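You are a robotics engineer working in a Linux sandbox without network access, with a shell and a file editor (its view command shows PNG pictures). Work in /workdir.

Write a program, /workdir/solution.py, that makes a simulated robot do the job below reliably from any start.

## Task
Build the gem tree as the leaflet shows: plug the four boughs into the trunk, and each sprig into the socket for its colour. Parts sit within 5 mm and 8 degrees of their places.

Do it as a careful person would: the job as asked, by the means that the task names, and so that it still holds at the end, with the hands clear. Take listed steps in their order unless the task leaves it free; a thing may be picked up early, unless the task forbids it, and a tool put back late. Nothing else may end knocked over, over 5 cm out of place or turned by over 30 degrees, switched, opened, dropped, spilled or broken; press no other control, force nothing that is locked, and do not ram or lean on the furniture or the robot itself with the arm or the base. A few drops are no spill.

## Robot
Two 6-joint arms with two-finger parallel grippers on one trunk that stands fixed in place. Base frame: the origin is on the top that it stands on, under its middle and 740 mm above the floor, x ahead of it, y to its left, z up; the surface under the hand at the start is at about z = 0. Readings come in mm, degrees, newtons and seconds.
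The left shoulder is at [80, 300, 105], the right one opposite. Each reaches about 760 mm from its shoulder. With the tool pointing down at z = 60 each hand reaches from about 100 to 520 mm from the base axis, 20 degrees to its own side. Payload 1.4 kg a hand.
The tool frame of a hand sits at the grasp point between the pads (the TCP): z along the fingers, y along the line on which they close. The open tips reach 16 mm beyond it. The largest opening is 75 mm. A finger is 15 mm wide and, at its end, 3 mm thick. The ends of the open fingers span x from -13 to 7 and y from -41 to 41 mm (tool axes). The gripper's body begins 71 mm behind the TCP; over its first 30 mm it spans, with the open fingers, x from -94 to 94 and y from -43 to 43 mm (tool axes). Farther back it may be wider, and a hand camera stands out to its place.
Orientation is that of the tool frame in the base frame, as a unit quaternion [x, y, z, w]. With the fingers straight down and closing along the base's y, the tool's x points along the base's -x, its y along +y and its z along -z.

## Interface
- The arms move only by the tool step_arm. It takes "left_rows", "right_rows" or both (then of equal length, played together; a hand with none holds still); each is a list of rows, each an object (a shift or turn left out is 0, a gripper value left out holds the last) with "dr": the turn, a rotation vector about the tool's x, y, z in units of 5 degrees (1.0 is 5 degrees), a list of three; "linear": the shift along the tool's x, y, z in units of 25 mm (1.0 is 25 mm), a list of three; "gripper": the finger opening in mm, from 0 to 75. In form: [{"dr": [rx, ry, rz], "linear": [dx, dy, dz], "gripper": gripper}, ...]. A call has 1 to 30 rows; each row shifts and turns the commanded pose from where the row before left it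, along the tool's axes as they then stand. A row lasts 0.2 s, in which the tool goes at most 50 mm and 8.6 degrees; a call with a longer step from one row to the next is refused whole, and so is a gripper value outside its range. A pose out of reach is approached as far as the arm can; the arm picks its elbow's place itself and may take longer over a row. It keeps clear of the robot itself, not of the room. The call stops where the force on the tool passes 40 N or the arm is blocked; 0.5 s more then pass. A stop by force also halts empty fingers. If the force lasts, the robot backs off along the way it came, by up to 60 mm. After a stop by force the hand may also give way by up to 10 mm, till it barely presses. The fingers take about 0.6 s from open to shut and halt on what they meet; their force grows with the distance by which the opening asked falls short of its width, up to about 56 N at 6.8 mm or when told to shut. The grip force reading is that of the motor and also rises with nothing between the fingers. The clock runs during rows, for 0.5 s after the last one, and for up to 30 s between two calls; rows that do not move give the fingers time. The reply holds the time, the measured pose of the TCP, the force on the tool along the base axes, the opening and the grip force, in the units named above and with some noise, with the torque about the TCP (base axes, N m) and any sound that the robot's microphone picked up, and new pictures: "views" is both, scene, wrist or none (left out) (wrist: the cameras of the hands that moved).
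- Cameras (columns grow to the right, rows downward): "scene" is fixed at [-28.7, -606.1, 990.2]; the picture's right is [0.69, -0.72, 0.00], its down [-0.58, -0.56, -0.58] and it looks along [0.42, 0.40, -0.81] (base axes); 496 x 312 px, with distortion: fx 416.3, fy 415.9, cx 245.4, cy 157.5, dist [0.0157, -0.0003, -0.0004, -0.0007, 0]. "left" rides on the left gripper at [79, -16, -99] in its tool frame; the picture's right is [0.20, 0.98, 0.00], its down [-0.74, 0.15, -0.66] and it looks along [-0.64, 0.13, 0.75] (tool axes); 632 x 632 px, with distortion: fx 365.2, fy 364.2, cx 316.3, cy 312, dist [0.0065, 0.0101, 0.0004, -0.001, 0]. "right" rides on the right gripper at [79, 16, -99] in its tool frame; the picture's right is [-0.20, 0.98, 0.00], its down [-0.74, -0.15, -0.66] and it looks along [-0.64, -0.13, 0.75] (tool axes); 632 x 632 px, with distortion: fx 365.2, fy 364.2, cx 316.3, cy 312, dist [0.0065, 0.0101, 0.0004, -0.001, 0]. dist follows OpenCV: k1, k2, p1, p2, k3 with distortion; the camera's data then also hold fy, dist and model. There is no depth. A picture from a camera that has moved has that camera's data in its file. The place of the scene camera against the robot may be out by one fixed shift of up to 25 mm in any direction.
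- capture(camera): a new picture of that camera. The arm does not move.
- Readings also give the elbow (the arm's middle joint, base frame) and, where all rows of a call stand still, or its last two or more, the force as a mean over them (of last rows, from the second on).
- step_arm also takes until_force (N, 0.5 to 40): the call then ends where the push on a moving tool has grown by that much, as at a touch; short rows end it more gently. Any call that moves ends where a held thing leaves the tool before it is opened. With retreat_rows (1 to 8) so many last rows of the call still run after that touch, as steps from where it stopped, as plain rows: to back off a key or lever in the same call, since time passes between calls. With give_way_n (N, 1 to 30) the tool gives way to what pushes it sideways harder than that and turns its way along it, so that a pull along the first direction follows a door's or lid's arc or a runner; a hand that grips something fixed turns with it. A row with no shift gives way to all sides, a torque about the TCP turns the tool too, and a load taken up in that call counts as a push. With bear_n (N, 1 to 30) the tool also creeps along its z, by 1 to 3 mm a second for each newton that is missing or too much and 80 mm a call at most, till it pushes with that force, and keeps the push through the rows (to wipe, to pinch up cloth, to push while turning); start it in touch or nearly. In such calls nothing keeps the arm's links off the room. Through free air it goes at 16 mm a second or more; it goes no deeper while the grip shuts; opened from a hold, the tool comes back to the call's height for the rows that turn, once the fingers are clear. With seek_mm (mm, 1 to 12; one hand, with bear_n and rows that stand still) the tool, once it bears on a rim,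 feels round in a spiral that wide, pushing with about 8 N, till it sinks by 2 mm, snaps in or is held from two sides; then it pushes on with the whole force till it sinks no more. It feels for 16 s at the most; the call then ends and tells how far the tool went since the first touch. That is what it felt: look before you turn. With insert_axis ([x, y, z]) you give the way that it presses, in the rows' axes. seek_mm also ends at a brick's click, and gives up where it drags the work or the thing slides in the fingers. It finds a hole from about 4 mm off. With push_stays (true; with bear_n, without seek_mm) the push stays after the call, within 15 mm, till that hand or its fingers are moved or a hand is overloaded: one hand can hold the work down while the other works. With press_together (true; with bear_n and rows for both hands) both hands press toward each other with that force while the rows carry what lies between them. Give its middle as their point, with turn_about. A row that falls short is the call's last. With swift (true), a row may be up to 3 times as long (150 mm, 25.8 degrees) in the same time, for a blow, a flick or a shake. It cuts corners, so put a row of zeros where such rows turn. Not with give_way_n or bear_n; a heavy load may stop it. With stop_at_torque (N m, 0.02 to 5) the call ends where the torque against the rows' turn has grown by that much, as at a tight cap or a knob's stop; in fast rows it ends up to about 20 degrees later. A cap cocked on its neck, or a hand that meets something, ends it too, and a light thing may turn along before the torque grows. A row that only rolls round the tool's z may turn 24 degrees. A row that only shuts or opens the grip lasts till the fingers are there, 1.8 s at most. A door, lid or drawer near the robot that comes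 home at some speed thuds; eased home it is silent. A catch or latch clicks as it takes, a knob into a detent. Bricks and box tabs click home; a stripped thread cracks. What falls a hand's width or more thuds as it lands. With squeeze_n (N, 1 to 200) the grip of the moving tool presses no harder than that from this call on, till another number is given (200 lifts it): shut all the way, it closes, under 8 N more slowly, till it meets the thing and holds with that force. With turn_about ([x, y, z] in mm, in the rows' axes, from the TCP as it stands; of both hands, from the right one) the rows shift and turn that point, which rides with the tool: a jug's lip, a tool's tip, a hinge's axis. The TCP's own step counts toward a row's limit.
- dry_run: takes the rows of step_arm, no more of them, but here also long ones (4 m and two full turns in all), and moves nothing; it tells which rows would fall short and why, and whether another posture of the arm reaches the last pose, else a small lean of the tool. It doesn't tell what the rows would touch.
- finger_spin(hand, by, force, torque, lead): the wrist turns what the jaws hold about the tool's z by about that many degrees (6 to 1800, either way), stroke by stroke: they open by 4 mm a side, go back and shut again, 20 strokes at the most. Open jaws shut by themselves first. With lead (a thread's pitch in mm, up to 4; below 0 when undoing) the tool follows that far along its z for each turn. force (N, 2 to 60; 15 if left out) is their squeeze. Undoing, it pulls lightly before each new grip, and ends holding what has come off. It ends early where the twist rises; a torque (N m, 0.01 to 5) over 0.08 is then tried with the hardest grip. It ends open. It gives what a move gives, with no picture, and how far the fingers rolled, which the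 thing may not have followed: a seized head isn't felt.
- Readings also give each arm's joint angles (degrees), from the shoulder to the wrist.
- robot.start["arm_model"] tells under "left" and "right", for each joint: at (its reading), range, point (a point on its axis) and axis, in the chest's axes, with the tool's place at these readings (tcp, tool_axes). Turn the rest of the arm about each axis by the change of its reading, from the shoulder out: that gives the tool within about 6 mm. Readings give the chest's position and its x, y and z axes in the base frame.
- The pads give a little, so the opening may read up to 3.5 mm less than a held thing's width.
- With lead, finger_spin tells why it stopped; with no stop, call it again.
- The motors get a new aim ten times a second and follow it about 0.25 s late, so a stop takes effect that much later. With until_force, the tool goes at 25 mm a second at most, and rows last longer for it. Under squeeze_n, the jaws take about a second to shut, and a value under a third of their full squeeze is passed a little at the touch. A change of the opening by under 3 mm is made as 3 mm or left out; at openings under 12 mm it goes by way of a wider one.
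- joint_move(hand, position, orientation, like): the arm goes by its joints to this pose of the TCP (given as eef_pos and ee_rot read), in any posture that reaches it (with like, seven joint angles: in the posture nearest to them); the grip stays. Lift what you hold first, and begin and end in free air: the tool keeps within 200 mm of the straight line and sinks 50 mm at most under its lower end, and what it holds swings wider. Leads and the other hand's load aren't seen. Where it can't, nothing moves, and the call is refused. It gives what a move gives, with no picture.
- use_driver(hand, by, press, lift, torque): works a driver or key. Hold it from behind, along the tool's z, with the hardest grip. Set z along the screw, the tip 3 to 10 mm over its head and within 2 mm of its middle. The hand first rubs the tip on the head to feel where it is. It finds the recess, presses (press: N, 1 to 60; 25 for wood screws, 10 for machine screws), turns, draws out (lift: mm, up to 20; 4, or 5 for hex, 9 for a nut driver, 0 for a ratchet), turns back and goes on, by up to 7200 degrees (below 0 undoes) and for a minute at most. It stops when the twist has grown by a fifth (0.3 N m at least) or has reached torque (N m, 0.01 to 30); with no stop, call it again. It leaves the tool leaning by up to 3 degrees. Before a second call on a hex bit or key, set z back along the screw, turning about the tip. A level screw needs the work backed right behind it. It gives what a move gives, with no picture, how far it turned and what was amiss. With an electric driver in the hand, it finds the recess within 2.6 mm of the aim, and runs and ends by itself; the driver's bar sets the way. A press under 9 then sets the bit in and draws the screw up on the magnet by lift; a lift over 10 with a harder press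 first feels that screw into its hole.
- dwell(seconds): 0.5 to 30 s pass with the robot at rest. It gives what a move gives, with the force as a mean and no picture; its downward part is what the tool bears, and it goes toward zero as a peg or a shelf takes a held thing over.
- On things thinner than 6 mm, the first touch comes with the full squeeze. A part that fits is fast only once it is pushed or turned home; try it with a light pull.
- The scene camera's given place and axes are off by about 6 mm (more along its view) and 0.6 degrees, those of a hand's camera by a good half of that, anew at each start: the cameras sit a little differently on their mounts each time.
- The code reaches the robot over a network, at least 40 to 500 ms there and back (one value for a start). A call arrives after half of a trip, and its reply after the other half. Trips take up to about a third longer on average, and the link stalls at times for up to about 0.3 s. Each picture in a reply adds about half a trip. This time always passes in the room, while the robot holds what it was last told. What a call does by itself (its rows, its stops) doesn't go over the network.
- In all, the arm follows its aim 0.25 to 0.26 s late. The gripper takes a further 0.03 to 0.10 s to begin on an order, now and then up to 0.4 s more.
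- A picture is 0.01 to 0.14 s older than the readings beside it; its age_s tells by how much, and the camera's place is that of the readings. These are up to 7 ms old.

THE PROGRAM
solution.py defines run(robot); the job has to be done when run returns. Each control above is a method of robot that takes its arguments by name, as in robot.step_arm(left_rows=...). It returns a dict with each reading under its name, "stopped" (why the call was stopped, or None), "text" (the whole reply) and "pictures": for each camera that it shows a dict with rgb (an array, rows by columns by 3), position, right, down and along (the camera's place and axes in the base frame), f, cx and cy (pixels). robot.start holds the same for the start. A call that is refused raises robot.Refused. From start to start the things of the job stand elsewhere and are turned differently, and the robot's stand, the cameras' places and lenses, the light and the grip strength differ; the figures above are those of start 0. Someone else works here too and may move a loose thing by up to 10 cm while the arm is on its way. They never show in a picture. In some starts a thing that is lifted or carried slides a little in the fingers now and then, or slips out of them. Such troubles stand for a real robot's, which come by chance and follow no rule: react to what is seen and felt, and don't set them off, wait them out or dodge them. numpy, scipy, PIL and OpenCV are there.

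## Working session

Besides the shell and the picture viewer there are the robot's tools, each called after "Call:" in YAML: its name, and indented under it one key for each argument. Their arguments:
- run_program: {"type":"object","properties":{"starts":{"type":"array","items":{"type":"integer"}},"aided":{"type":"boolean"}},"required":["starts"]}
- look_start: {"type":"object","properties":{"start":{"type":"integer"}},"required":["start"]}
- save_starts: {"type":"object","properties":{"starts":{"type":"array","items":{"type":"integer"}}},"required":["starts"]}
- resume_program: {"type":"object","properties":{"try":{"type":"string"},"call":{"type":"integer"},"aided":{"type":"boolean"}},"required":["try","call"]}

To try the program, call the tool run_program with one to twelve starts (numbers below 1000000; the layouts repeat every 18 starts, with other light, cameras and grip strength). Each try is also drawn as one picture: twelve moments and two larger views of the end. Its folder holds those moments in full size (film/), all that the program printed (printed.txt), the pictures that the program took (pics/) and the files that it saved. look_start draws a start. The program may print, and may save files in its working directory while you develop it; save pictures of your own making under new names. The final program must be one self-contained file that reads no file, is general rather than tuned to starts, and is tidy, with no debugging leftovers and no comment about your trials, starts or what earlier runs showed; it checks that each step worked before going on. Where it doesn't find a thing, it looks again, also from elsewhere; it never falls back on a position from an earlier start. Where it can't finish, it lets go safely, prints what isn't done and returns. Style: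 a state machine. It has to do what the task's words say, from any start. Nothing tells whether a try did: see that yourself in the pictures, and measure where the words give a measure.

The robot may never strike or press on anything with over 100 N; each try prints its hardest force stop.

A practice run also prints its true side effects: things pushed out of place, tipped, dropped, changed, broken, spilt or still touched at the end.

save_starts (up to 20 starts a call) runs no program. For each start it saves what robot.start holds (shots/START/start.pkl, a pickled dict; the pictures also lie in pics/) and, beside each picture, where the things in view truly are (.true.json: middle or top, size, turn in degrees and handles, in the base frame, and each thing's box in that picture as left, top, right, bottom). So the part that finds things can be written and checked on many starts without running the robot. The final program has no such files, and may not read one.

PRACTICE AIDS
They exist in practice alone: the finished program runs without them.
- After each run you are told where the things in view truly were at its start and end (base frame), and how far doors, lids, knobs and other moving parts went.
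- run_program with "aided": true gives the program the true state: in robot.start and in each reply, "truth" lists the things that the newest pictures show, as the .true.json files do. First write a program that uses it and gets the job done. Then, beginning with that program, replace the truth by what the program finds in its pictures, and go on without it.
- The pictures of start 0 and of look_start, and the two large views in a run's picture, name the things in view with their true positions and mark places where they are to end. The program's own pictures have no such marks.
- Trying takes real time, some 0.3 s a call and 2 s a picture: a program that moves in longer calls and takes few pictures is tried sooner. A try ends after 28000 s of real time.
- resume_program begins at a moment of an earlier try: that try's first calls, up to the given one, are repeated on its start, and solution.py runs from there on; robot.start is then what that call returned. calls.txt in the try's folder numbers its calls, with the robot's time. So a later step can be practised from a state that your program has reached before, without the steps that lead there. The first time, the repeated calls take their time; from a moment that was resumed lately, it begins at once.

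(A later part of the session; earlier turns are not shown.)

Call:
run_program:
  starts: [5,10,11,0,2,7,1,6]

```text
start 5: the program ran to its end; ended at 1945 s after 910 calls; force stops 0; side effects: none; picture: runs/023_start5/film.png
truly, at the start (base frame, mm): copper trunk on its stone middle [352.0, -345.0, 100.0], turned -77.0 degrees; long copper bough middle [331.0, -576.0, 36.0], turned -85.0 degrees; long copper bough middle [494.0, -561.0, 36.0], turned -85.0 degrees; short copper bough middle [413.0, -571.0, 37.0], turned 95.0 degrees; short copper bough middle [576.0, -556.0, 37.0], turned 95.0 degrees; yellow citrine sprig middle [235.0, -64.0, 36.0], turned -68.0 degrees; purple amethyst sprig middle [122.0, -110.0, 36.0], turned -68.0 degrees; green aventurine sprig middle [291.0, -41.0, 36.0], turned -68.0 degrees; green aventurine sprig middle [201.0, -143.0, 36.0], turned -68.0 degrees; purple amethyst sprig middle [325.0, 38.0, 36.0], turned -68.0 degrees; green aventurine sprig middle [156.0, -32.0, 36.0], turned -68.0 degrees; green aventurine sprig middle [258.0, -120.0, 36.0], turned -68.0 degrees; red garnet sprig middle [348.0, -18.0, 36.0], turned -68.0 degrees; orange carnelian sprig middle [145.0, -166.0, 36.0], turned -68.0 degrees; orange carnelian sprig middle [269.0, 14.0, 36.0], turned -68.0 degrees; red garnet sprig middle [178.0, -87.0, 36.0], turned -68.0 degrees
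truly, at the end (base frame, mm): copper trunk on its stone middle [388.0, -260.0, 100.0], turned -77.0 degrees; long copper bough middle [369.0, -187.0, 110.0], turned 103.0 degrees; long copper bough middle [401.0, -330.0, 110.0], turned -77.0 degrees; short copper bough middle [448.0, -244.0, 153.0], turned 13.0 degrees; short copper bough middle [322.0, -272.0, 153.0], turned -167.0 degrees; yellow citrine sprig middle [385.0, -258.0, 215.0], turned -118.0 degrees; purple amethyst sprig middle [412.0, -380.0, 146.0], turned 71.0 degrees; green aventurine sprig middle [433.0, -328.0, 157.0], turned -141.0 degrees; green aventurine sprig middle [399.0, -174.0, 157.0], turned -56.0 degrees; purple amethyst sprig middle [358.0, -137.0, 146.0], turned -114.0 degrees; green aventurine sprig middle [337.0, -188.0, 157.0], turned -37.0 degrees; green aventurine sprig middle [371.0, -342.0, 157.0], turned -57.0 degrees; red garnet sprig middle [490.0, -235.0, 191.0], turned -97.0 degrees; orange carnelian sprig middle [440.0, -215.0, 202.0], turned -77.0 degrees; orange carnelian sprig middle [453.0, -275.0, 202.0], turned -107.0 degrees; red garnet sprig middle [280.0, -281.0, 191.0], turned -110.0 degrees
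bring: emulated slip
bring: emulated slip
bring: emulated slip
bring: the right arm stopped: stopped in row 13 (right hand): the held thing left the tool; the commanded pose is now the measured one
enter: the orange sprig stands on the rim
The gem tree is built.

start 10: the program ran to its end; ended at 1612 s after 756 calls; force stops 0; side effects: none; picture: runs/023_start10/film.png
truly, at the start (base frame, mm): copper trunk on its stone middle [260.0, -390.0, 100.0], turned -70.0 degrees; long copper bough middle [44.0, -687.0, 36.0], turned -81.0 degrees; short copper bough middle [125.0, -676.0, 37.0], turned 99.0 degrees; short copper bough middle [287.0, -650.0, 37.0], turned 99.0 degrees; yellow citrine sprig middle [212.0, -106.0, 36.0], turned -94.0 degrees; purple amethyst sprig middle [90.0, -97.0, 36.0], turned -94.0 degrees; green aventurine sprig middle [272.0, -111.0, 36.0], turned -94.0 degrees; green aventurine sprig middle [146.0, -162.0, 36.0], turned -94.0 degrees; purple amethyst sprig middle [338.0, -55.0, 36.0], turned -94.0 degrees; green aventurine sprig middle [155.0, -42.0, 36.0], turned -94.0 degrees; green aventurine sprig middle [207.0, -166.0, 36.0], turned -94.0 degrees; red garnet sprig middle [333.0, -115.0, 36.0], turned -94.0 degrees; orange carnelian sprig middle [86.0, -157.0, 36.0], turned -94.0 degrees; orange carnelian sprig middle [277.0, -51.0, 36.0], turned -94.0 degrees; red garnet sprig middle [151.0, -102.0, 36.0], turned -94.0 degrees; orange carnelian sprig middle [216.0, -46.0, 36.0], turned -94.0 degrees
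truly, at the end (base frame, mm): copper trunk on its stone middle [260.0, -390.0, 100.0], turned -70.0 degrees; long copper bough middle [232.0, -320.0, 110.0], turned 110.0 degrees; long copper bough middle [283.0, -457.0, 110.0], turned -70.0 degrees; short copper bough middle [197.0, -411.0, 153.0], turned -160.0 degrees; short copper bough middle [318.0, -366.0, 153.0], turned 20.0 degrees; yellow citrine sprig middle [258.0, -388.0, 215.0], turned -179.0 degrees; purple amethyst sprig middle [214.0, -271.0, 146.0], turned -172.0 degrees; green aventurine sprig middle [200.0, -325.0, 157.0], turned -149.0 degrees; green aventurine sprig middle [260.0, -303.0, 157.0], turned 74.0 degrees; purple amethyst sprig middle [301.0, -505.0, 146.0], turned 157.0 degrees; green aventurine sprig middle [315.0, -451.0, 157.0], turned 130.0 degrees; green aventurine sprig middle [255.0, -473.0, 157.0], turned -100.0 degrees; red garnet sprig middle [156.0, -426.0, 191.0], turned -160.0 degrees; orange carnelian sprig middle [327.0, -395.0, 202.0], turned -158.0 degrees; orange carnelian sprig middle [209.0, -439.0, 202.0], turned 180.0 degrees; red garnet sprig middle [358.0, -351.0, 191.0], turned -100.0 degrees
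bring: emulated slip
bring: emulated slip
enter: the red sprig stands on the rim
The gem tree is built.

start 11: the program ran to its end; ended at 2153 s after 886 calls; force stops 2, the hardest at 40 N; side effects: tumbler roller was pushed out of place; picture: runs/023_start11/film.png
truly, at the start (base frame, mm): copper trunk on its stone middle [339.0, -415.0, 100.0], turned -91.0 degrees; long copper bough middle [165.0, -721.0, 36.0], turned -65.0 degrees; short copper bough middle [240.0, -688.0, 37.0], turned 115.0 degrees; short copper bough middle [388.0, -618.0, 37.0], turned 115.0 degrees; yellow citrine sprig middle [228.0, -125.0, 36.0], turned -71.0 degrees; purple amethyst sprig middle [113.0, -165.0, 36.0], turned -71.0 degrees; green aventurine sprig middle [286.0, -105.0, 36.0], turned -71.0 degrees; green aventurine sprig middle [190.0, -201.0, 36.0], turned -71.0 degrees; purple amethyst sprig middle [324.0, -28.0, 36.0], turned -71.0 degrees; green aventurine sprig middle [151.0, -88.0, 36.0], turned -71.0 degrees; green aventurine sprig middle [248.0, -181.0, 36.0], turned -71.0 degrees; red garnet sprig middle [344.0, -85.0, 36.0], turned -71.0 degrees; orange carnelian sprig middle [132.0, -221.0, 36.0], turned -71.0 degrees; orange carnelian sprig middle [266.0, -48.0, 36.0], turned -71.0 degrees; red garnet sprig middle [171.0, -145.0, 36.0], turned -71.0 degrees; orange carnelian sprig middle [209.0, -68.0, 36.0], turned -71.0 degrees
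truly, at the end (base frame, mm): copper trunk on its stone middle [339.0, -415.0, 100.0], turned -91.0 degrees; long copper bough middle [339.0, -339.0, 110.0], turned 89.0 degrees; long copper bough middle [336.0, -486.0, 110.0], turned -91.0 degrees; short copper bough middle [272.0, -411.0, 153.0], turned 179.0 degrees; short copper bough middle [402.0, -414.0, 153.0], turned -1.0 degrees; yellow citrine sprig middle [337.0, -413.0, 215.0], turned -130.0 degrees; purple amethyst sprig middle [340.0, -288.0, 146.0], turned -122.0 degrees; green aventurine sprig middle [415.0, -321.0, 21.0], turned -101.0 degrees; green aventurine sprig middle [371.0, -334.0, 157.0], turned -80.0 degrees; purple amethyst sprig middle [335.0, -537.0, 146.0], turned -66.0 degrees; green aventurine sprig middle [304.0, -491.0, 157.0], turned -171.0 degrees; green aventurine sprig middle [307.0, -333.0, 157.0], turned -40.0 degrees; red garnet sprig middle [230.0, -411.0, 191.0], turned -120.0 degrees; orange carnelian sprig middle [274.0, -442.0, 202.0], turned -91.0 degrees; orange carnelian sprig middle [399.0, -445.0, 202.0], turned -150.0 degrees; red garnet sprig middle [445.0, -415.0, 191.0], turned -102.0 degrees
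bring: emulated slip
choose: no way to plug in a green sprig for now
choose: no way to plug in a green sprig for now
choose: no way to plug in a green sprig for now
choose: no way to plug in a green sprig for now
choose: no way to plug in a green sprig for now
bring: emulated slip
grasp: the fingers aren't at the purple sprig
grasp: the fingers aren't at the purple sprig
grasp: the fingers aren't at the purple sprig
grasp: the fingers aren't at the purple sprig
grasp: the fingers aren't at the purple sprig
grasp: the fingers aren't at the purple sprig
grasp: the fingers aren't at the purple sprig
grasp: the fingers aren't at the purple sprig
grasp: the fingers aren't at the purple sprig
grasp: the fingers aren't at the purple sprig
grasp: the fingers aren't at the purple sprig
grasp: the left arm stopped: stopped in row 3 (left hand): the force on the tool passed its limit at 40 N (the readings are from after the stop); the commanded pose is now the measured one
grasp: the fingers aren't at the purple sprig
grasp: the fingers aren't at the purple sprig
grasp: the left arm stopped: stopped in row 4 (left hand): the force on the tool passed its limit at 40 N (the readings are from after the stop); the commanded pose is now the measured one
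choose: no way to plug in a green sprig for now
choose: no way to plug in a green sprig for now
choose: no way to plug in a green sprig for now
choose: no way to plug in a green sprig for now
choose: no way to plug in a green sprig for now
choose: no way to plug in a green sprig for now
choose: no way to plug in a green sprig for now
choose: no way to plug in a green sprig for now
Not done: green sprig

start 0: the program ran to its end; ended at 2856 s after 1383 calls; force stops 0; side effects: gem green0 on the floor; picture: runs/023_start0/film.png
truly, at the start (base frame, mm): copper trunk on its stone middle [401.0, -200.0, 100.0], turned -106.0 degrees; long copper bough middle [362.0, -435.0, 36.0], turned -97.0 degrees; long copper bough middle [525.0, -455.0, 36.0], turned -97.0 degrees; short copper bough middle [443.0, -447.0, 37.0], turned 83.0 degrees; short copper bough middle [606.0, -467.0, 37.0], turned 83.0 degrees; yellow citrine sprig middle [246.0, 62.0, 36.0], turned -102.0 degrees; purple amethyst sprig middle [126.0, 87.0, 36.0], turned -102.0 degrees; green aventurine sprig middle [305.0, 50.0, 36.0], turned -102.0 degrees; green aventurine sprig middle [174.0, 16.0, 36.0], turned -102.0 degrees; purple amethyst sprig middle [377.0, 96.0, 36.0], turned -102.0 degrees; green aventurine sprig middle [198.0, 134.0, 36.0], turned -102.0 degrees; green aventurine sprig middle [233.0, 4.0, 36.0], turned -102.0 degrees; red garnet sprig middle [365.0, 37.0, 36.0], turned -102.0 degrees; orange carnelian sprig middle [114.0, 29.0, 36.0], turned -102.0 degrees; orange carnelian sprig middle [318.0, 109.0, 36.0], turned -102.0 degrees; red garnet sprig middle [186.0, 75.0, 36.0], turned -102.0 degrees
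truly, at the end (base frame, mm): copper trunk on its stone middle [401.0, -200.0, 100.0], turned -106.0 degrees; long copper bough middle [420.0, -126.0, 110.0], turned 74.0 degrees; long copper bough middle [396.0, -282.0, 26.0], turned -157.0 degrees; short copper bough middle [462.0, -214.0, 153.0], turned -16.0 degrees; short copper bough middle [338.0, -180.0, 153.0], turned 164.0 degrees; yellow citrine sprig middle [246.0, 63.0, 36.0], turned -102.0 degrees; purple amethyst sprig middle [434.0, -77.0, 146.0], turned -134.0 degrees; green aventurine sprig middle [452.0, -129.0, 157.0], turned -128.0 degrees; purple amethyst sprig middle [430.0, -353.0, 31.0], turned -22.0 degrees; green aventurine sprig middle [442.0, -303.0, 34.0], turned 145.0 degrees; green aventurine sprig middle [391.0, -112.0, 157.0], turned -113.0 degrees; red garnet sprig middle [365.0, 38.0, 36.0], turned -103.0 degrees; orange carnelian sprig middle [318.0, 109.0, 36.0], turned -102.0 degrees; orange carnelian sprig middle [258.0, 121.0, 36.0], turned -102.0 degrees; orange carnelian sprig middle [293.0, -9.0, 36.0], turned -109.0 degrees; thumb nut middle [279.0, 355.0, 10.0], turned -90.0 degrees
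bring: emulated slip
search: the right arm stopped: out of reach
bring: emulated slip
bring: emulated slip
push_home: the green sprig didn't go home
push_home: the green sprig didn't go home
push_home: the green sprig didn't go home
push_home: the green sprig didn't go home
push_home: the green sprig didn't go home
push_home: the purple sprig didn't go home
push_home: the purple sprig didn't go home
push_home: the purple sprig didn't go home
push_home: the purple sprig didn't go home
push_home: the purple sprig didn't go home
align: the trunk isn't where it was
push_home: the purple sprig didn't go home
enter: the purple sprig stands on the rim
push_home: the trunk isn't where it was
push_home: the purple sprig didn't go home
push_home: the purple sprig didn't go home
align: the right arm can't go straight on
hover: the purple sprig can't be plugged in as it is held
hover: the purple sprig can't be plugged in as it is held
hover: the purple sprig can't be plugged in as it is held
push_home: the purple sprig didn't go home
push_home: the purple sprig didn't go home
push_home: the purple sprig didn't go home
align: the trunk isn't where it was
survey: the right arm stopped: stopped in row 10 (right hand): the held thing left the tool; the commanded pose is now the measured one
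hover: the trunk isn't where it was
release: the purple sprig isn't seated
Not done: green sprig, purple sprig, orange sprig, orange sprig, orange sprig, orange sprig, red sprig, red sprig, yellow sprig

start 2: the program ran to its end; ended at 2187 s after 838 calls; force stops 0; side effects: none; picture: runs/023_start2/film.png
truly, at the start (base frame, mm): copper trunk on its stone middle [389.0, -39.0, 100.0], turned -117.0 degrees; long copper bough middle [337.0, -249.0, 36.0], turned -94.0 degrees; long copper bough middle [501.0, -260.0, 36.0], turned -94.0 degrees; short copper bough middle [419.0, -257.0, 37.0], turned 86.0 degrees; short copper bough middle [582.0, -268.0, 37.0], turned 86.0 degrees; yellow citrine sprig middle [348.0, 206.0, 36.0], turned -96.0 degrees; purple amethyst sprig middle [227.0, 218.0, 36.0], turned -96.0 degrees; green aventurine sprig middle [409.0, 200.0, 36.0], turned -96.0 degrees; green aventurine sprig middle [281.0, 152.0, 36.0], turned -96.0 degrees; purple amethyst sprig middle [475.0, 253.0, 36.0], turned -96.0 degrees; green aventurine sprig middle [293.0, 272.0, 36.0], turned -96.0 degrees; green aventurine sprig middle [342.0, 146.0, 36.0], turned -96.0 degrees; red garnet sprig middle [469.0, 194.0, 36.0], turned -96.0 degrees; orange carnelian sprig middle [220.0, 159.0, 36.0], turned -96.0 degrees; orange carnelian sprig middle [415.0, 259.0, 36.0], turned -96.0 degrees; red garnet sprig middle [287.0, 212.0, 36.0], turned -96.0 degrees
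truly, at the end (base frame, mm): copper trunk on its stone middle [390.0, -39.0, 100.0], turned -117.0 degrees; long copper bough middle [422.0, 30.0, 110.0], turned 63.0 degrees; long copper bough middle [356.0, -101.0, 110.0], turned -117.0 degrees; short copper bough middle [447.0, -64.0, 153.0], turned -27.0 degrees; short copper bough middle [331.0, -6.0, 153.0], turned 153.0 degrees; yellow citrine sprig middle [389.0, -35.0, 215.0], turned -127.0 degrees; purple amethyst sprig middle [333.0, -146.0, 146.0], turned -76.0 degrees; green aventurine sprig middle [396.0, 50.0, 157.0], turned -97.0 degrees; green aventurine sprig middle [382.0, -120.0, 157.0], turned -116.0 degrees; purple amethyst sprig middle [445.0, 76.0, 146.0], turned -115.0 degrees; green aventurine sprig middle [453.0, 21.0, 157.0], turned -87.0 degrees; green aventurine sprig middle [325.0, -91.0, 157.0], turned -132.0 degrees; red garnet sprig middle [293.0, 14.0, 191.0], turned -87.0 degrees; orange carnelian sprig middle [319.0, -34.0, 202.0], turned -102.0 degrees; orange carnelian sprig middle [459.0, -36.0, 202.0], turned -126.0 degrees; red garnet sprig middle [485.0, -84.0, 191.0], turned -101.0 degrees
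bring: emulated slip
enter: the short bough stands on the rim
align: the board of sprigs isn't where it was
bring: emulated slip
lay_down: the right arm stopped: out of reach
lay_down: the right arm stopped: out of reach
bring: emulated slip
The gem tree is built.

start 7: the program ran to its end; ended at 1863 s after 822 calls; force stops 0; side effects: none; picture: runs/023_start7/film.png
truly, at the start (base frame, mm): copper trunk on its stone middle [331.0, -38.0, 100.0], turned -108.0 degrees; long copper bough middle [421.0, -287.0, 36.0], turned -79.0 degrees; short copper bough middle [341.0, -305.0, 37.0], turned 101.0 degrees; short copper bough middle [502.0, -273.0, 37.0], turned 101.0 degrees; yellow citrine sprig middle [361.0, 197.0, 36.0], turned -90.0 degrees; purple amethyst sprig middle [239.0, 198.0, 36.0], turned -90.0 degrees; green aventurine sprig middle [422.0, 196.0, 36.0], turned -90.0 degrees; green aventurine sprig middle [300.0, 137.0, 36.0], turned -90.0 degrees; purple amethyst sprig middle [484.0, 256.0, 36.0], turned -90.0 degrees; green aventurine sprig middle [301.0, 257.0, 36.0], turned -90.0 degrees; green aventurine sprig middle [361.0, 137.0, 36.0], turned -90.0 degrees; red garnet sprig middle [483.0, 196.0, 36.0], turned -90.0 degrees; orange carnelian sprig middle [239.0, 138.0, 36.0], turned -90.0 degrees; orange carnelian sprig middle [423.0, 256.0, 36.0], turned -90.0 degrees; red garnet sprig middle [300.0, 197.0, 36.0], turned -90.0 degrees; orange carnelian sprig middle [362.0, 257.0, 36.0], turned -90.0 degrees
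truly, at the end (base frame, mm): copper trunk on its stone middle [331.0, -38.0, 100.0], turned -108.0 degrees; long copper bough middle [352.0, 35.0, 110.0], turned 72.0 degrees; long copper bough middle [307.0, -105.0, 110.0], turned -108.0 degrees; short copper bough middle [391.0, -54.0, 153.0], turned -18.0 degrees; short copper bough middle [268.0, -15.0, 153.0], turned 162.0 degrees; yellow citrine sprig middle [330.0, -35.0, 215.0], turned -108.0 degrees; purple amethyst sprig middle [371.0, 54.0, 193.0], turned -59.0 degrees; green aventurine sprig middle [275.0, -100.0, 157.0], turned -80.0 degrees; green aventurine sprig middle [322.0, 50.0, 158.0], turned -90.0 degrees; purple amethyst sprig middle [368.0, 85.0, 146.0], turned -146.0 degrees; green aventurine sprig middle [336.0, -120.0, 157.0], turned -79.0 degrees; green aventurine sprig middle [385.0, 30.0, 158.0], turned -47.0 degrees; red garnet sprig middle [227.0, -2.0, 191.0], turned -77.0 degrees; orange carnelian sprig middle [380.0, -83.0, 202.0], turned -110.0 degrees; orange carnelian sprig middle [260.0, -45.0, 202.0], turned -167.0 degrees; red garnet sprig middle [432.0, -68.0, 191.0], turned -140.0 degrees
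bring: emulated slip
bring: emulated slip
Not done: purple sprig

start 1: the program ran to its end; ended at 1551 s after 698 calls; force stops 0; side effects: none; picture: runs/023_start1/film.png
truly, at the start (base frame, mm): copper trunk on its stone middle [358.0, -223.0, 100.0], turned -127.0 degrees; long copper bough middle [402.0, -503.0, 36.0], turned -108.0 degrees; short copper bough middle [324.0, -479.0, 37.0], turned 72.0 degrees; short copper bough middle [479.0, -530.0, 37.0], turned 72.0 degrees; yellow citrine sprig middle [263.0, 38.0, 36.0], turned -63.0 degrees; purple amethyst sprig middle [155.0, -18.0, 36.0], turned -63.0 degrees; green aventurine sprig middle [318.0, 65.0, 36.0], turned -63.0 degrees; green aventurine sprig middle [236.0, -43.0, 36.0], turned -63.0 degrees; purple amethyst sprig middle [345.0, 147.0, 36.0], turned -63.0 degrees; green aventurine sprig middle [182.0, 64.0, 36.0], turned -63.0 degrees; green aventurine sprig middle [290.0, -16.0, 36.0], turned -63.0 degrees; orange carnelian sprig middle [182.0, -71.0, 36.0], turned -63.0 degrees; orange carnelian sprig middle [290.0, 119.0, 36.0], turned -63.0 degrees; red garnet sprig middle [209.0, 10.0, 36.0], turned -63.0 degrees; orange carnelian sprig middle [236.0, 91.0, 36.0], turned -63.0 degrees; orange carnelian sprig middle [345.0, 12.0, 36.0], turned -63.0 degrees
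truly, at the end (base frame, mm): copper trunk on its stone middle [358.0, -223.0, 100.0], turned -127.0 degrees; long copper bough middle [403.0, -162.0, 110.0], turned 53.0 degrees; long copper bough middle [314.0, -278.0, 110.0], turned -127.0 degrees; short copper bough middle [410.0, -259.0, 153.0], turned -37.0 degrees; short copper bough middle [307.0, -180.0, 153.0], turned 143.0 degrees; yellow citrine sprig middle [358.0, -219.0, 215.0], turned -107.0 degrees; purple amethyst sprig middle [434.0, -121.0, 146.0], turned -77.0 degrees; green aventurine sprig middle [381.0, -138.0, 157.0], turned -107.0 degrees; green aventurine sprig middle [285.0, -263.0, 157.0], turned -146.0 degrees; purple amethyst sprig middle [410.0, -108.0, 14.0], turned -77.0 degrees; green aventurine sprig middle [336.0, -302.0, 157.0], turned -138.0 degrees; green aventurine sprig middle [432.0, -176.0, 157.0], turned -56.0 degrees; red garnet sprig middle [273.0, -154.0, 191.0], turned -67.0 degrees; orange carnelian sprig middle [427.0, -233.0, 202.0], turned -58.0 degrees; orange carnelian sprig middle [289.0, -206.0, 202.0], turned -77.0 degrees; red garnet sprig middle [444.0, -285.0, 191.0], turned -158.0 degrees
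bring: emulated slip
bring: emulated slip
choose: no way to plug in a purple sprig for now
choose: no way to plug in a purple sprig for now
choose: no way to plug in a purple sprig for now
choose: no way to plug in a purple sprig for now
choose: no way to plug in a purple sprig for now
bring: emulated slip
choose: no way to plug in a purple sprig for now
choose: no way to plug in a purple sprig for now
choose: no way to plug in a purple sprig for now
choose: no way to plug in a purple sprig for now
Not done: purple sprig

start 6: the program ran to its end; ended at 2115 s after 952 calls; force stops 0; side effects: none; picture: runs/023_start6/film.png
truly, at the start (base frame, mm): copper trunk on its stone middle [260.0, -440.0, 100.0], turned -69.0 degrees; long copper bough middle [171.0, -707.0, 36.0], turned -74.0 degrees; long copper bough middle [328.0, -662.0, 36.0], turned -74.0 degrees; short copper bough middle [250.0, -686.0, 37.0], turned 106.0 degrees; short copper bough middle [408.0, -642.0, 37.0], turned 106.0 degrees; yellow citrine sprig middle [219.0, -136.0, 36.0], turned -104.0 degrees; purple amethyst sprig middle [100.0, -107.0, 36.0], turned -104.0 degrees; green aventurine sprig middle [278.0, -151.0, 36.0], turned -104.0 degrees; green aventurine sprig middle [145.0, -180.0, 36.0], turned -104.0 degrees; purple amethyst sprig middle [352.0, -107.0, 36.0], turned -104.0 degrees; green aventurine sprig middle [174.0, -63.0, 36.0], turned -104.0 degrees; green aventurine sprig middle [204.0, -194.0, 36.0], turned -104.0 degrees; red garnet sprig middle [337.0, -165.0, 36.0], turned -104.0 degrees; orange carnelian sprig middle [86.0, -165.0, 36.0], turned -104.0 degrees; orange carnelian sprig middle [292.0, -92.0, 36.0], turned -104.0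 degrees; red garnet sprig middle [159.0, -122.0, 36.0], turned -104.0 degrees
truly, at the end (base frame, mm): copper trunk on its stone middle [260.0, -440.0, 100.0], turned -69.0 degrees; long copper bough middle [231.0, -370.0, 110.0], turned 111.0 degrees; long copper bough middle [282.0, -507.0, 110.0], turned -69.0 degrees; short copper bough middle [196.0, -461.0, 153.0], turned -159.0 degrees; short copper bough middle [317.0, -415.0, 153.0], turned 21.0 degrees; yellow citrine sprig middle [257.0, -438.0, 215.0], turned -176.0 degrees; green aventurine sprig middle [253.0, -524.0, 157.0], turned 162.0 degrees; green aventurine sprig middle [199.0, -376.0, 157.0], turned -151.0 degrees; purple amethyst sprig middle [213.0, -322.0, 146.0], turned -158.0 degrees; green aventurine sprig middle [259.0, -353.0, 157.0], turned 130.0 degrees; green aventurine sprig middle [312.0, -555.0, 31.0], turned -128.0 degrees; red garnet sprig middle [156.0, -477.0, 191.0], turned -161.0 degrees; orange carnelian sprig middle [209.0, -490.0, 202.0], turned 161.0 degrees; orange carnelian sprig middle [327.0, -445.0, 202.0], turned -180.0 degrees; red garnet sprig middle [357.0, -400.0, 191.0], turned -100.0 degrees; orange carnelian sprig middle [187.0, -432.0, 202.0], turned 171.0 degrees
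bring: emulated slip
lift: the right arm stopped: stopped in row 6 (right hand): the held thing left the tool; the commanded pose is now the measured one
bring: emulated slip
bring: emulated slip
Not done: green sprig, purple sprig
```

```bash
cd /workdir; cat dev/sum.py | head -20; for s in 0; do grep -n "SETBACK\|^search\|^reach\|^put_back\|^lay_down\|^survey\|MISSING" runs/023_start$s/log.txt | cut -c1-170 | head -90; done
```

```text
import sys,re,glob
# compact digest of a log: one line per part
def digest(f):
    out=[];cur=''
    for l in open(f):
        l=l.rstrip();w=l.split()
        if l.startswith('reach'):
            out.append(cur);m=re.search(r't=(\d+) real=\d+ (\w)\w+ open \S+ (\w+) (\w+) grip (\[.*\]) tilt (\d+)',l);cur=('SPARE ' if 'SPARE' in l else '')+f'{m[1]} {m[2]} {m[3]} {m[5] if m[4]=="bough" else ""} {m[6]}°';st='reach'
        elif not l.startswith(' '):
            st=w[0]
            if st in('survey','study_trunk','search','inspect','put_back','lay_down','finish'): cur+=f' <{st}>'
            if st=='lift': cur+=f' open{w[-1]}'
        elif w[0]=='pic':
            m=re.search(r'pic (\d+)(\w) all (\S+)/',l)
            if float(m[3])<.72 and st!='survey': cur+=f' [{m[1]}{m[2]} all{m[3]}]'
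            for x in re.findall(r'MISSING [a-z ]+?(?= MOVED| MISSING| part|$)|MOVED [a-z ]+\d+',l): cur+=f' [{m[1]} {x}]' if st!='survey' else ''
            t=re.search(r'tip (\[.*?\])',l);d=re.search(r'doubt (\S+)',l);t=t and re.sub(r' +',' ',t[1]).replace('[ ','[')
            if st=='hover' and d: cur+=f' h{m[1]}{m[2]}:{d[1]}'
            if st in('enter','push_home') and t: cur+=f' {st[0]}{m[1]}{m[2]}{t}'
            if st=='align': cur+=' a'
2:survey t=3 real=3 right open 74.9
14:reach t=70 real=108 right open 74.9 long bough grip [ 51.6 -32.2  38.1] tilt 36 
49:reach t=146 real=183 right open 19.5 long bough grip [ 53.8 -33.6  38.7] tilt 18 
96:reach t=229 real=265 right open 19.2 short bough grip [36.1 31.8 39.3] tilt 42 
133:reach t=298 real=328 right open 19.5 short bough grip [38.8 32.7 39.7] tilt 30 
144:  SETBACK DROP short bough [ 606.  -485.7   69.5] pic 56
145:  SETBACK emulated slip
149:search t=333 real=349 right open 19.0
153:  SETBACK the right arm stopped: out of reach
157:search t=367 real=372 right open 19.0
162:reach t=388 real=388 right open 19.0 short bough grip [ 39.7 -30.8  39.9] tilt 24 
173:  SETBACK DROP short bough [ 603.4 -317.   204. ] pic 66
174:  SETBACK emulated slip
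178:search t=420 real=413 right open 19.0
183:reach t=436 real=438 right open 19.0 short bough grip [36.3 30.8 39.9] tilt 24 
194:put_back t=468 real=467 right open 9.4
219:reach t=510 real=537 right open 19.2 short bough grip [ 37.8 -28.9  39.3] tilt 42 
258:reach t=592 real=648 right open 19.2 green sprig grip [ 0. -0. 32.] tilt 30 
270:  SETBACK DROP green sprig [352.9  16.7 102.7] pic 100
271:  SETBACK emulated slip
275:search t=632 real=677 right open 46.8
280:search t=712 real=732 left open 74.9
285:search t=785 real=782 right open 46.8
290:search t=869 real=836 left open 74.9
295:search t=942 real=886 right open 46.8
300:search t=1027 real=936 left open 74.9
305:reach t=1095 real=986 right open 46.8 green sprig grip [ 0.  0. 32.] tilt 30 
338:reach t=1158 real=1048 right open 47.3 green sprig grip [ 0.  0. 32.] tilt 24 
372:reach t=1227 real=1120 right open 47.1 green sprig grip [ 0.  0. 32.] tilt 24 
403:  SETBACK the green sprig didn't go home
426:  SETBACK the green sprig didn't go home
430:   pic 217r all 0.63/658 MISSING green sprig part 0.93/40 holder 0.12/215 tip [ 3.5  1.1 22.6] rot [-0.5 -2.4  0. ] slid [-1.6  0.8  2.4  1.5 -5.8  1.8] doubt 1.85
431:   pic 218l all 0.83/701 MISSING green sprig part 0.96/25 holder 0.03/76 tip [ 1.3  2.6 20.6] rot [-1.  -2.1 -0. ] slid [ 0.4  1.2 -0.7  1.3 -6.4  1.7] doubt 0.52
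439:   pic 219r all 0.64/642 MISSING green sprig part 0.94/34 holder 0.19/216 tip [ 1.5 -1.4  2.2] rot [ 0.6 -1.2  0. ] slid [ 0.3  1.1 -0.7  0.2 -6.3 -0.3] doubt 0.54
440:   pic 220l all 0.83/677 MISSING green sprig part 0.82/6 holder 0.00/74 tip [ 1.3 -0.9  2.8] rot [ 0.7 -1.4  0. ] slid [ 0.2  1.  -0.6  0.1 -6.1 -0.4] doubt 0.49
446:   pic 221r all 0.62/662 MISSING green sprig part 0.79/37 holder 0.15/220 tip [ 0.8 -1.4  2.4] rot [ 0.6 -1.3  0. ] slid [-0.1  1.2 -0.7  0.6 -5.9  0.4] doubt 0.60
447:   pic 222l all 0.82/680 MISSING green sprig part 0.83/7 holder 0.00/72 tip [ 0.8 -1.4  2.5] rot [ 0.6 -1.4 -0. ] slid [-0.1  1.2 -0.7  0.6 -5.8  0.2] doubt 0.51
449:   pic 223r all 0.62/664 MISSING green sprig part 0.81/36 holder 0.10/218 tip [ 0.4 -0.8  2.8] rot [-0.6 -2.   0. ] slid [-0.2  1.1 -0.7  0.9 -5.6  0.8] doubt 0.64
450:   pic 224l all 0.82/689 MISSING green sprig part 0.85/8 holder 0.03/71 tip [ 0.4 -0.7  2.8] rot [-0.5 -2.2  0. ] slid [-0.2  1.1 -0.7  1.  -5.6  0.9] doubt 0.54
452:   pic 225r all 0.64/679 MISSING green sprig part 0.90/39 holder 0.12/214 tip [ 0.1 -1.4  3.2] rot [-0.1 -1.9 -0. ] slid [-0.3  1.1 -0.6  1.3 -5.4  1.7] doubt 0.62
453:   pic 226l all 0.82/673 MISSING green sprig part 0.90/9 holder 0.03/69 tip [ 0.2 -1.3  3.3] rot [ 0.  -2.1 -0. ] slid [-0.3  1.1 -0.5  1.3 -5.2  1.9] doubt 0.51
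455:   pic 227r all 0.65/700 MISSING green sprig part 0.90/37 holder 0.11/218 tip [ 0.2 -1.7  2.7] rot [-0.  -0.9 -0. ] slid [-0.3  1.  -0.4  1.3 -5.2  2. ] doubt 0.62
456:   pic 228l all 0.83/672 MISSING green sprig part 0.89/8 holder 0.07/65 tip [ 0.1 -1.5  2.7] rot [ 0.  -1.1  0. ] slid [-0.3  1.  -0.4  1.3 -5.   2. ] doubt 0.51
459:   pic 229r all 0.63/657 MISSING green sprig part 0.83/22 holder 0.12/216 tip [ 0.  -1.1 -6.7] rot [ 0.3 -0.7  0. ] slid [-0.3  0.9 -0.3  1.7 -4.8  3.1] doubt 0.59
460:   pic 230l all 0.82/668 MISSING green sprig part 0.32/1 holder 0.03/66 tip [ 0.2 -1.3 -6.8] rot [ 0.3 -0.8 -0. ] slid [-0.4  0.9 -0.2  1.7 -4.8  3.2] doubt 0.58
464:   pic 231r all 0.61/629 MISSING green sprig part 0.89/8 holder 0.14/212 tip [  0.4  -0.8 -18.7] rot [ 0.3 -1.8 -0. ] slid [-0.2  0.8  0.   1.9 -4.7  3.1] doubt 0.85
465:   pic 232l all 0.84/673 MISSING green sprig part 0.00/0 holder 0.04/59 tip [  0.4  -0.9 -18.7] rot [ 0.3 -1.9  0. ] slid [-0.3  0.8  0.1  1.9 -4.7  3.1] doubt 0.84
467:   pic 233r all 0.60/634 MISSING green sprig part 0.88/10 holder 0.14/214 tip [  0.3  -1.4 -22.1] rot [ 0.2 -1.6 -0. ] slid [-0.5  0.8 -0.   2.1 -4.6  3. ] doubt 1.02
468:   pic 234l all 0.85/668 MISSING green sprig part 0.00/0 holder 0.11/56 tip [  0.3  -1.4 -22.1] rot [ 0.2 -1.7 -0. ] slid [-0.6  0.8  0.   2.  -4.5  3. ] doubt 1.01
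469:  SETBACK the green sprig didn't go home
473:   pic 235r all 0.73/842 MISSING green sprig part 0.96/52 holder 0.09/201 tip [ 1.2 -3.9 26.8] rot [-1.6 -0.4 -0. ] slid [-1.8 -0.   1.8  0.4 -4.6  3. ] doubt 1.43
474:   pic 236l all 0.85/701 MISSING green sprig part 0.97/30 holder 0.07/60 tip [ 0.4 -2.3 25.4] rot [-2.2  0.2  0. ] slid [-0.1  0.4 -0.6  0.4 -5.4  2.7] doubt 0.45
478:   pic 238l all 0.85/673 MISSING green sprig part 0.91/10 holder 0.05/54 tip [ 0.2 -2.8  2. ] rot [ 0.2 -2.8  0. ] slid [-0.2  0.5 -0.5  0.6 -5.1  2.8] doubt 1.03
482:   pic 240l all 0.86/679 MISSING green sprig part 0.94/16 holder 0.08/55 tip [-1.1 -0.2  5.6] rot [-1.4 -0.2 -0. ] slid [-0.2  0.5 -0.5  0.9 -5.2  3.3] doubt 0.55
486:   pic 242l all 0.86/671 MISSING green sprig part 0.61/2 holder 0.10/53 tip [-0.5 -3.2 -7.4] rot [-0.3 -1.6 -0. ] slid [-0.2  0.4 -0.1  0.8 -5.1  3.6] doubt 0.64
490:   pic 243r all 0.73/797 MISSING green sprig part 0.91/10 holder 0.04/192 tip [  0.2  -1.7 -18.4] rot [ 0.6 -1.6 -0. ] slid [-0.   0.3  0.3  1.  -5.   3.6] doubt 0.78
491:   pic 244l all 0.87/652 MISSING green sprig part 0.00/0 holder 0.07/43 tip [  0.   -1.8 -18.3] rot [ 0.7 -1.1  0. ] slid [-0.1  0.3  0.3  0.9 -4.9  3.5] doubt 0.77
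493:   pic 245r all 0.73/795 MISSING green sprig part 0.88/10 holder 0.07/186 tip [ -0.   -2.3 -21. ] rot [ 0.5 -1.1 -0. ] slid [-0.2  0.2  0.3  0.7 -4.8  3.6] doubt 0.96
494:   pic 246l all 0.86/659 MISSING green sprig part 0.00/0 holder 0.08/41 tip [ -0.1  -2.1 -21. ] rot [ 0.6 -1.   0. ] slid [-0.2  0.2  0.4  0.7 -4.7  3.5] doubt 0.94
495:  SETBACK the green sprig didn't go home
500:   pic 248l all 0.86/691 MISSING green sprig part 0.90/29 holder 0.07/43 tip [-0.8 -8.5 20.1] rot [-1.4  0.6 -0. ] slid [-0.   0.2 -0.4  0.4 -5.6  3.2] doubt 1.68
505:   pic 250l all 0.87/683 MISSING green sprig part 0.91/21 holder 0.09/45 tip [0.1 0.5 4.3] rot [-0.4  0.3 -0. ] slid [-0.2  0.3 -0.2  0.8 -5.4  3.7] doubt 0.98
508:   pic 251r all 0.75/778 MISSING green sprig part 0.96/26 holder 0.06/184 tip [ 0.3 -0.6 -7.6] rot [-0.4 -0.8 -0. ] slid [-0.3  0.3 -0.1  0.9 -5.1  3.8] doubt 0.58
509:   pic 252l all 0.88/654 MISSING green sprig part 0.85/6 holder 0.11/35 tip [ 0.2 -0.7 -7.7] rot [-0.4 -0.7 -0. ] slid [-0.3  0.3 -0.2  0.9 -4.9  3.8] doubt 0.53
513:   pic 253r all 0.74/728 MISSING green sprig part 0.89/10 holder 0.06/168 tip [ -0.7  -2.6 -19.3] rot [ 0.4 -1.1 -0. ] slid [-0.1  0.3 -0.4  1.1 -5.7  4.2] doubt 1.03
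514:   pic 254l all 0.88/661 MISSING green sprig part 0.00/0 holder 0.09/38 tip [ -0.7  -2.  -18.6] rot [-0.3 -0.3 -0. ] slid [-0.2  0.4 -0.3  1.2 -5.6  4.2] doubt 0.83
516:   pic 255r all 0.74/728 MISSING green sprig part 0.90/13 holder 0.08/170 tip [  0.5  -2.3 -21.2] rot [ 1.3 -2.   0. ] slid [-0.4  0.6 -0.3  1.2 -5.7  4.5] doubt 0.87
517:   pic 256l all 0.86/654 MISSING green sprig part 0.00/0 holder 0.10/39 tip [  0.4  -2.4 -21.2] rot [ 1.4 -1.9 -0. ] slid [-0.5  0.6 -0.1  1.3 -5.5  4.5] doubt 0.86
518:  SETBACK the green sprig didn't go home
521:put_back t=1440 real=1391 right open 40.3
552:reach t=1493 real=1462 right open 47.1 green sprig grip [ 0.  0. 32.] tilt 30 
585:reach t=1554 real=1537 right open 46.5 purple sprig grip [ 0.  0. 32.] tilt 27 
637:reach t=1640 real=1634 right open 46.8 purple sprig grip [-0.  0. 32.] tilt 36 
650:   pic 302r all 0.75/596 MISSING green sprig part 0.97/57 holder 0.09/106 tip [ 57.7 -20.2  96.9] rot [ 9.2 -9.6 -0. ] slid [-1.7 -0.2  0.9  1.4 -0.5 -1. ] doubt 1.41
652:   pic 303r all 0.65/693 MISSING green sprig part 0.96/57 holder 0.06/202 tip [-0.4 -6.4 22.9] rot [-1.9  1.8  0. ] slid [-1.7 -0.1  1.4  1.6 -1.  -1.1] doubt 0.67
653:   pic 304l all 0.77/747 MISSING green sprig part 0.90/28 holder 0.00/100 tip [-1.6 -5.1 21.3] rot [-1.7  1.8  0. ] slid [-1.2  0.  -0.1  1.5 -0.7 -1.1] doubt 0.40
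659:   pic 306l all 0.77/744 MISSING green sprig part 0.86/28 holder 0.00/99 tip [-0.8 -0.   3.6] rot [-1.   0.7  0. ] slid [-1.   0.2 -0.4  1.2 -0.5 -1.3] doubt 0.33
663:   pic 308l all 0.76/735 MISSING green sprig part 0.79/18 holder 0.02/102 tip [-0.1  2.6 -7.4] rot [-1.6  0.4  0. ] slid [-1.   0.2 -0.3  1.1 -0.4 -1.5] doubt 0.44
667:   pic 309r all 0.63/544 MISSING green sprig part 0.95/18 holder 0.10/178 tip [  0.2   1.3 -18. ] rot [-2.8  1.9 -0. ] slid [-1.1  0.4 -0.1  1.2 -0.2 -1.8] doubt 0.79
668:   pic 310l all 0.77/729 MISSING green sprig part 0.91/10 holder 0.00/101 tip [  0.1   1.5 -18.1] rot [-2.6  1.9  0. ] slid [-1.1  0.4 -0.1  1.4 -0.1 -1.8] doubt 0.61
670:   pic 311r all 0.63/527 MISSING green sprig part 0.94/16 holder 0.14/175 tip [ -0.4   1.7 -19.8] rot [-3.6  1.2  0. ] slid [-1.3  0.7  0.1  1.5  0.3 -1.9] doubt 0.87
671:   pic 312l all 0.75/727 MISSING green sprig part 0.89/8 holder 0.07/103 tip [ -0.4   1.9 -20. ] rot [-3.4  1.  -0. ] slid [-1.3  0.6  0.   1.3  0.2 -2.1] doubt 0.70
672:  SETBACK the purple sprig didn't go home
677:   pic 314l all 0.76/755 MISSING green sprig part 0.96/29 holder 0.00/112 tip [-4.6 -3.  22.2] rot [-1.8 -0.5 -0. ] slid [-0.9  0.6 -0.6  1.6 -1.3 -2. ] doubt 0.51
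682:   pic 316l all 0.76/754 MISSING green sprig part 0.96/26 holder 0.00/105 tip [ 0.7 -3.2  3.9] rot [ 0.4 -2.1 -0. ] slid [-0.6  0.6 -0.7  1.6 -1.3 -1.8] doubt 0.42
689:   pic 318l all 0.76/743 MISSING green sprig part 0.87/27 holder 0.01/100 tip [ 1.5 -3.6  0.1] rot [ 2.7 -1.8  0. ] slid [-0.6  0.6 -0.8  1.7 -1.4 -1.7] doubt 0.45
692:   pic 320l all 0.78/737 MISSING green sprig part 0.87/25 holder 0.00/94 tip [ 0.2 -1.6  2.6] rot [ 0.5  0.8 -0. ] slid [-0.7  0.5 -1.   1.4 -1.2 -1.7] doubt 0.51
697:   pic 322l all 0.77/737 MISSING green sprig part 0.93/27 holder 0.00/95 tip [0.7 0.4 5.2] rot [-1.1 -0.3 -0. ] slid [-0.7  0.5 -0.9  0.9 -1.7 -1.6] doubt 0.46
701:   pic 324l all 0.77/732 MISSING green sprig part 0.90/22 holder 0.00/96 tip [-0.   2.1 -7.7] rot [ 0.  -0.3  0. ] slid [-0.7  0.5 -0.7  0.8 -1.6 -1.7] doubt 0.33
706:   pic 326l all 0.77/716 MISSING green sprig part 0.90/9 holder 0.06/97 tip [  0.1   2.9 -17.2] rot [-0.7  0.2 -0. ] slid [-1.   0.6 -0.2  1.1 -1.3 -1.7] doubt 0.58
```

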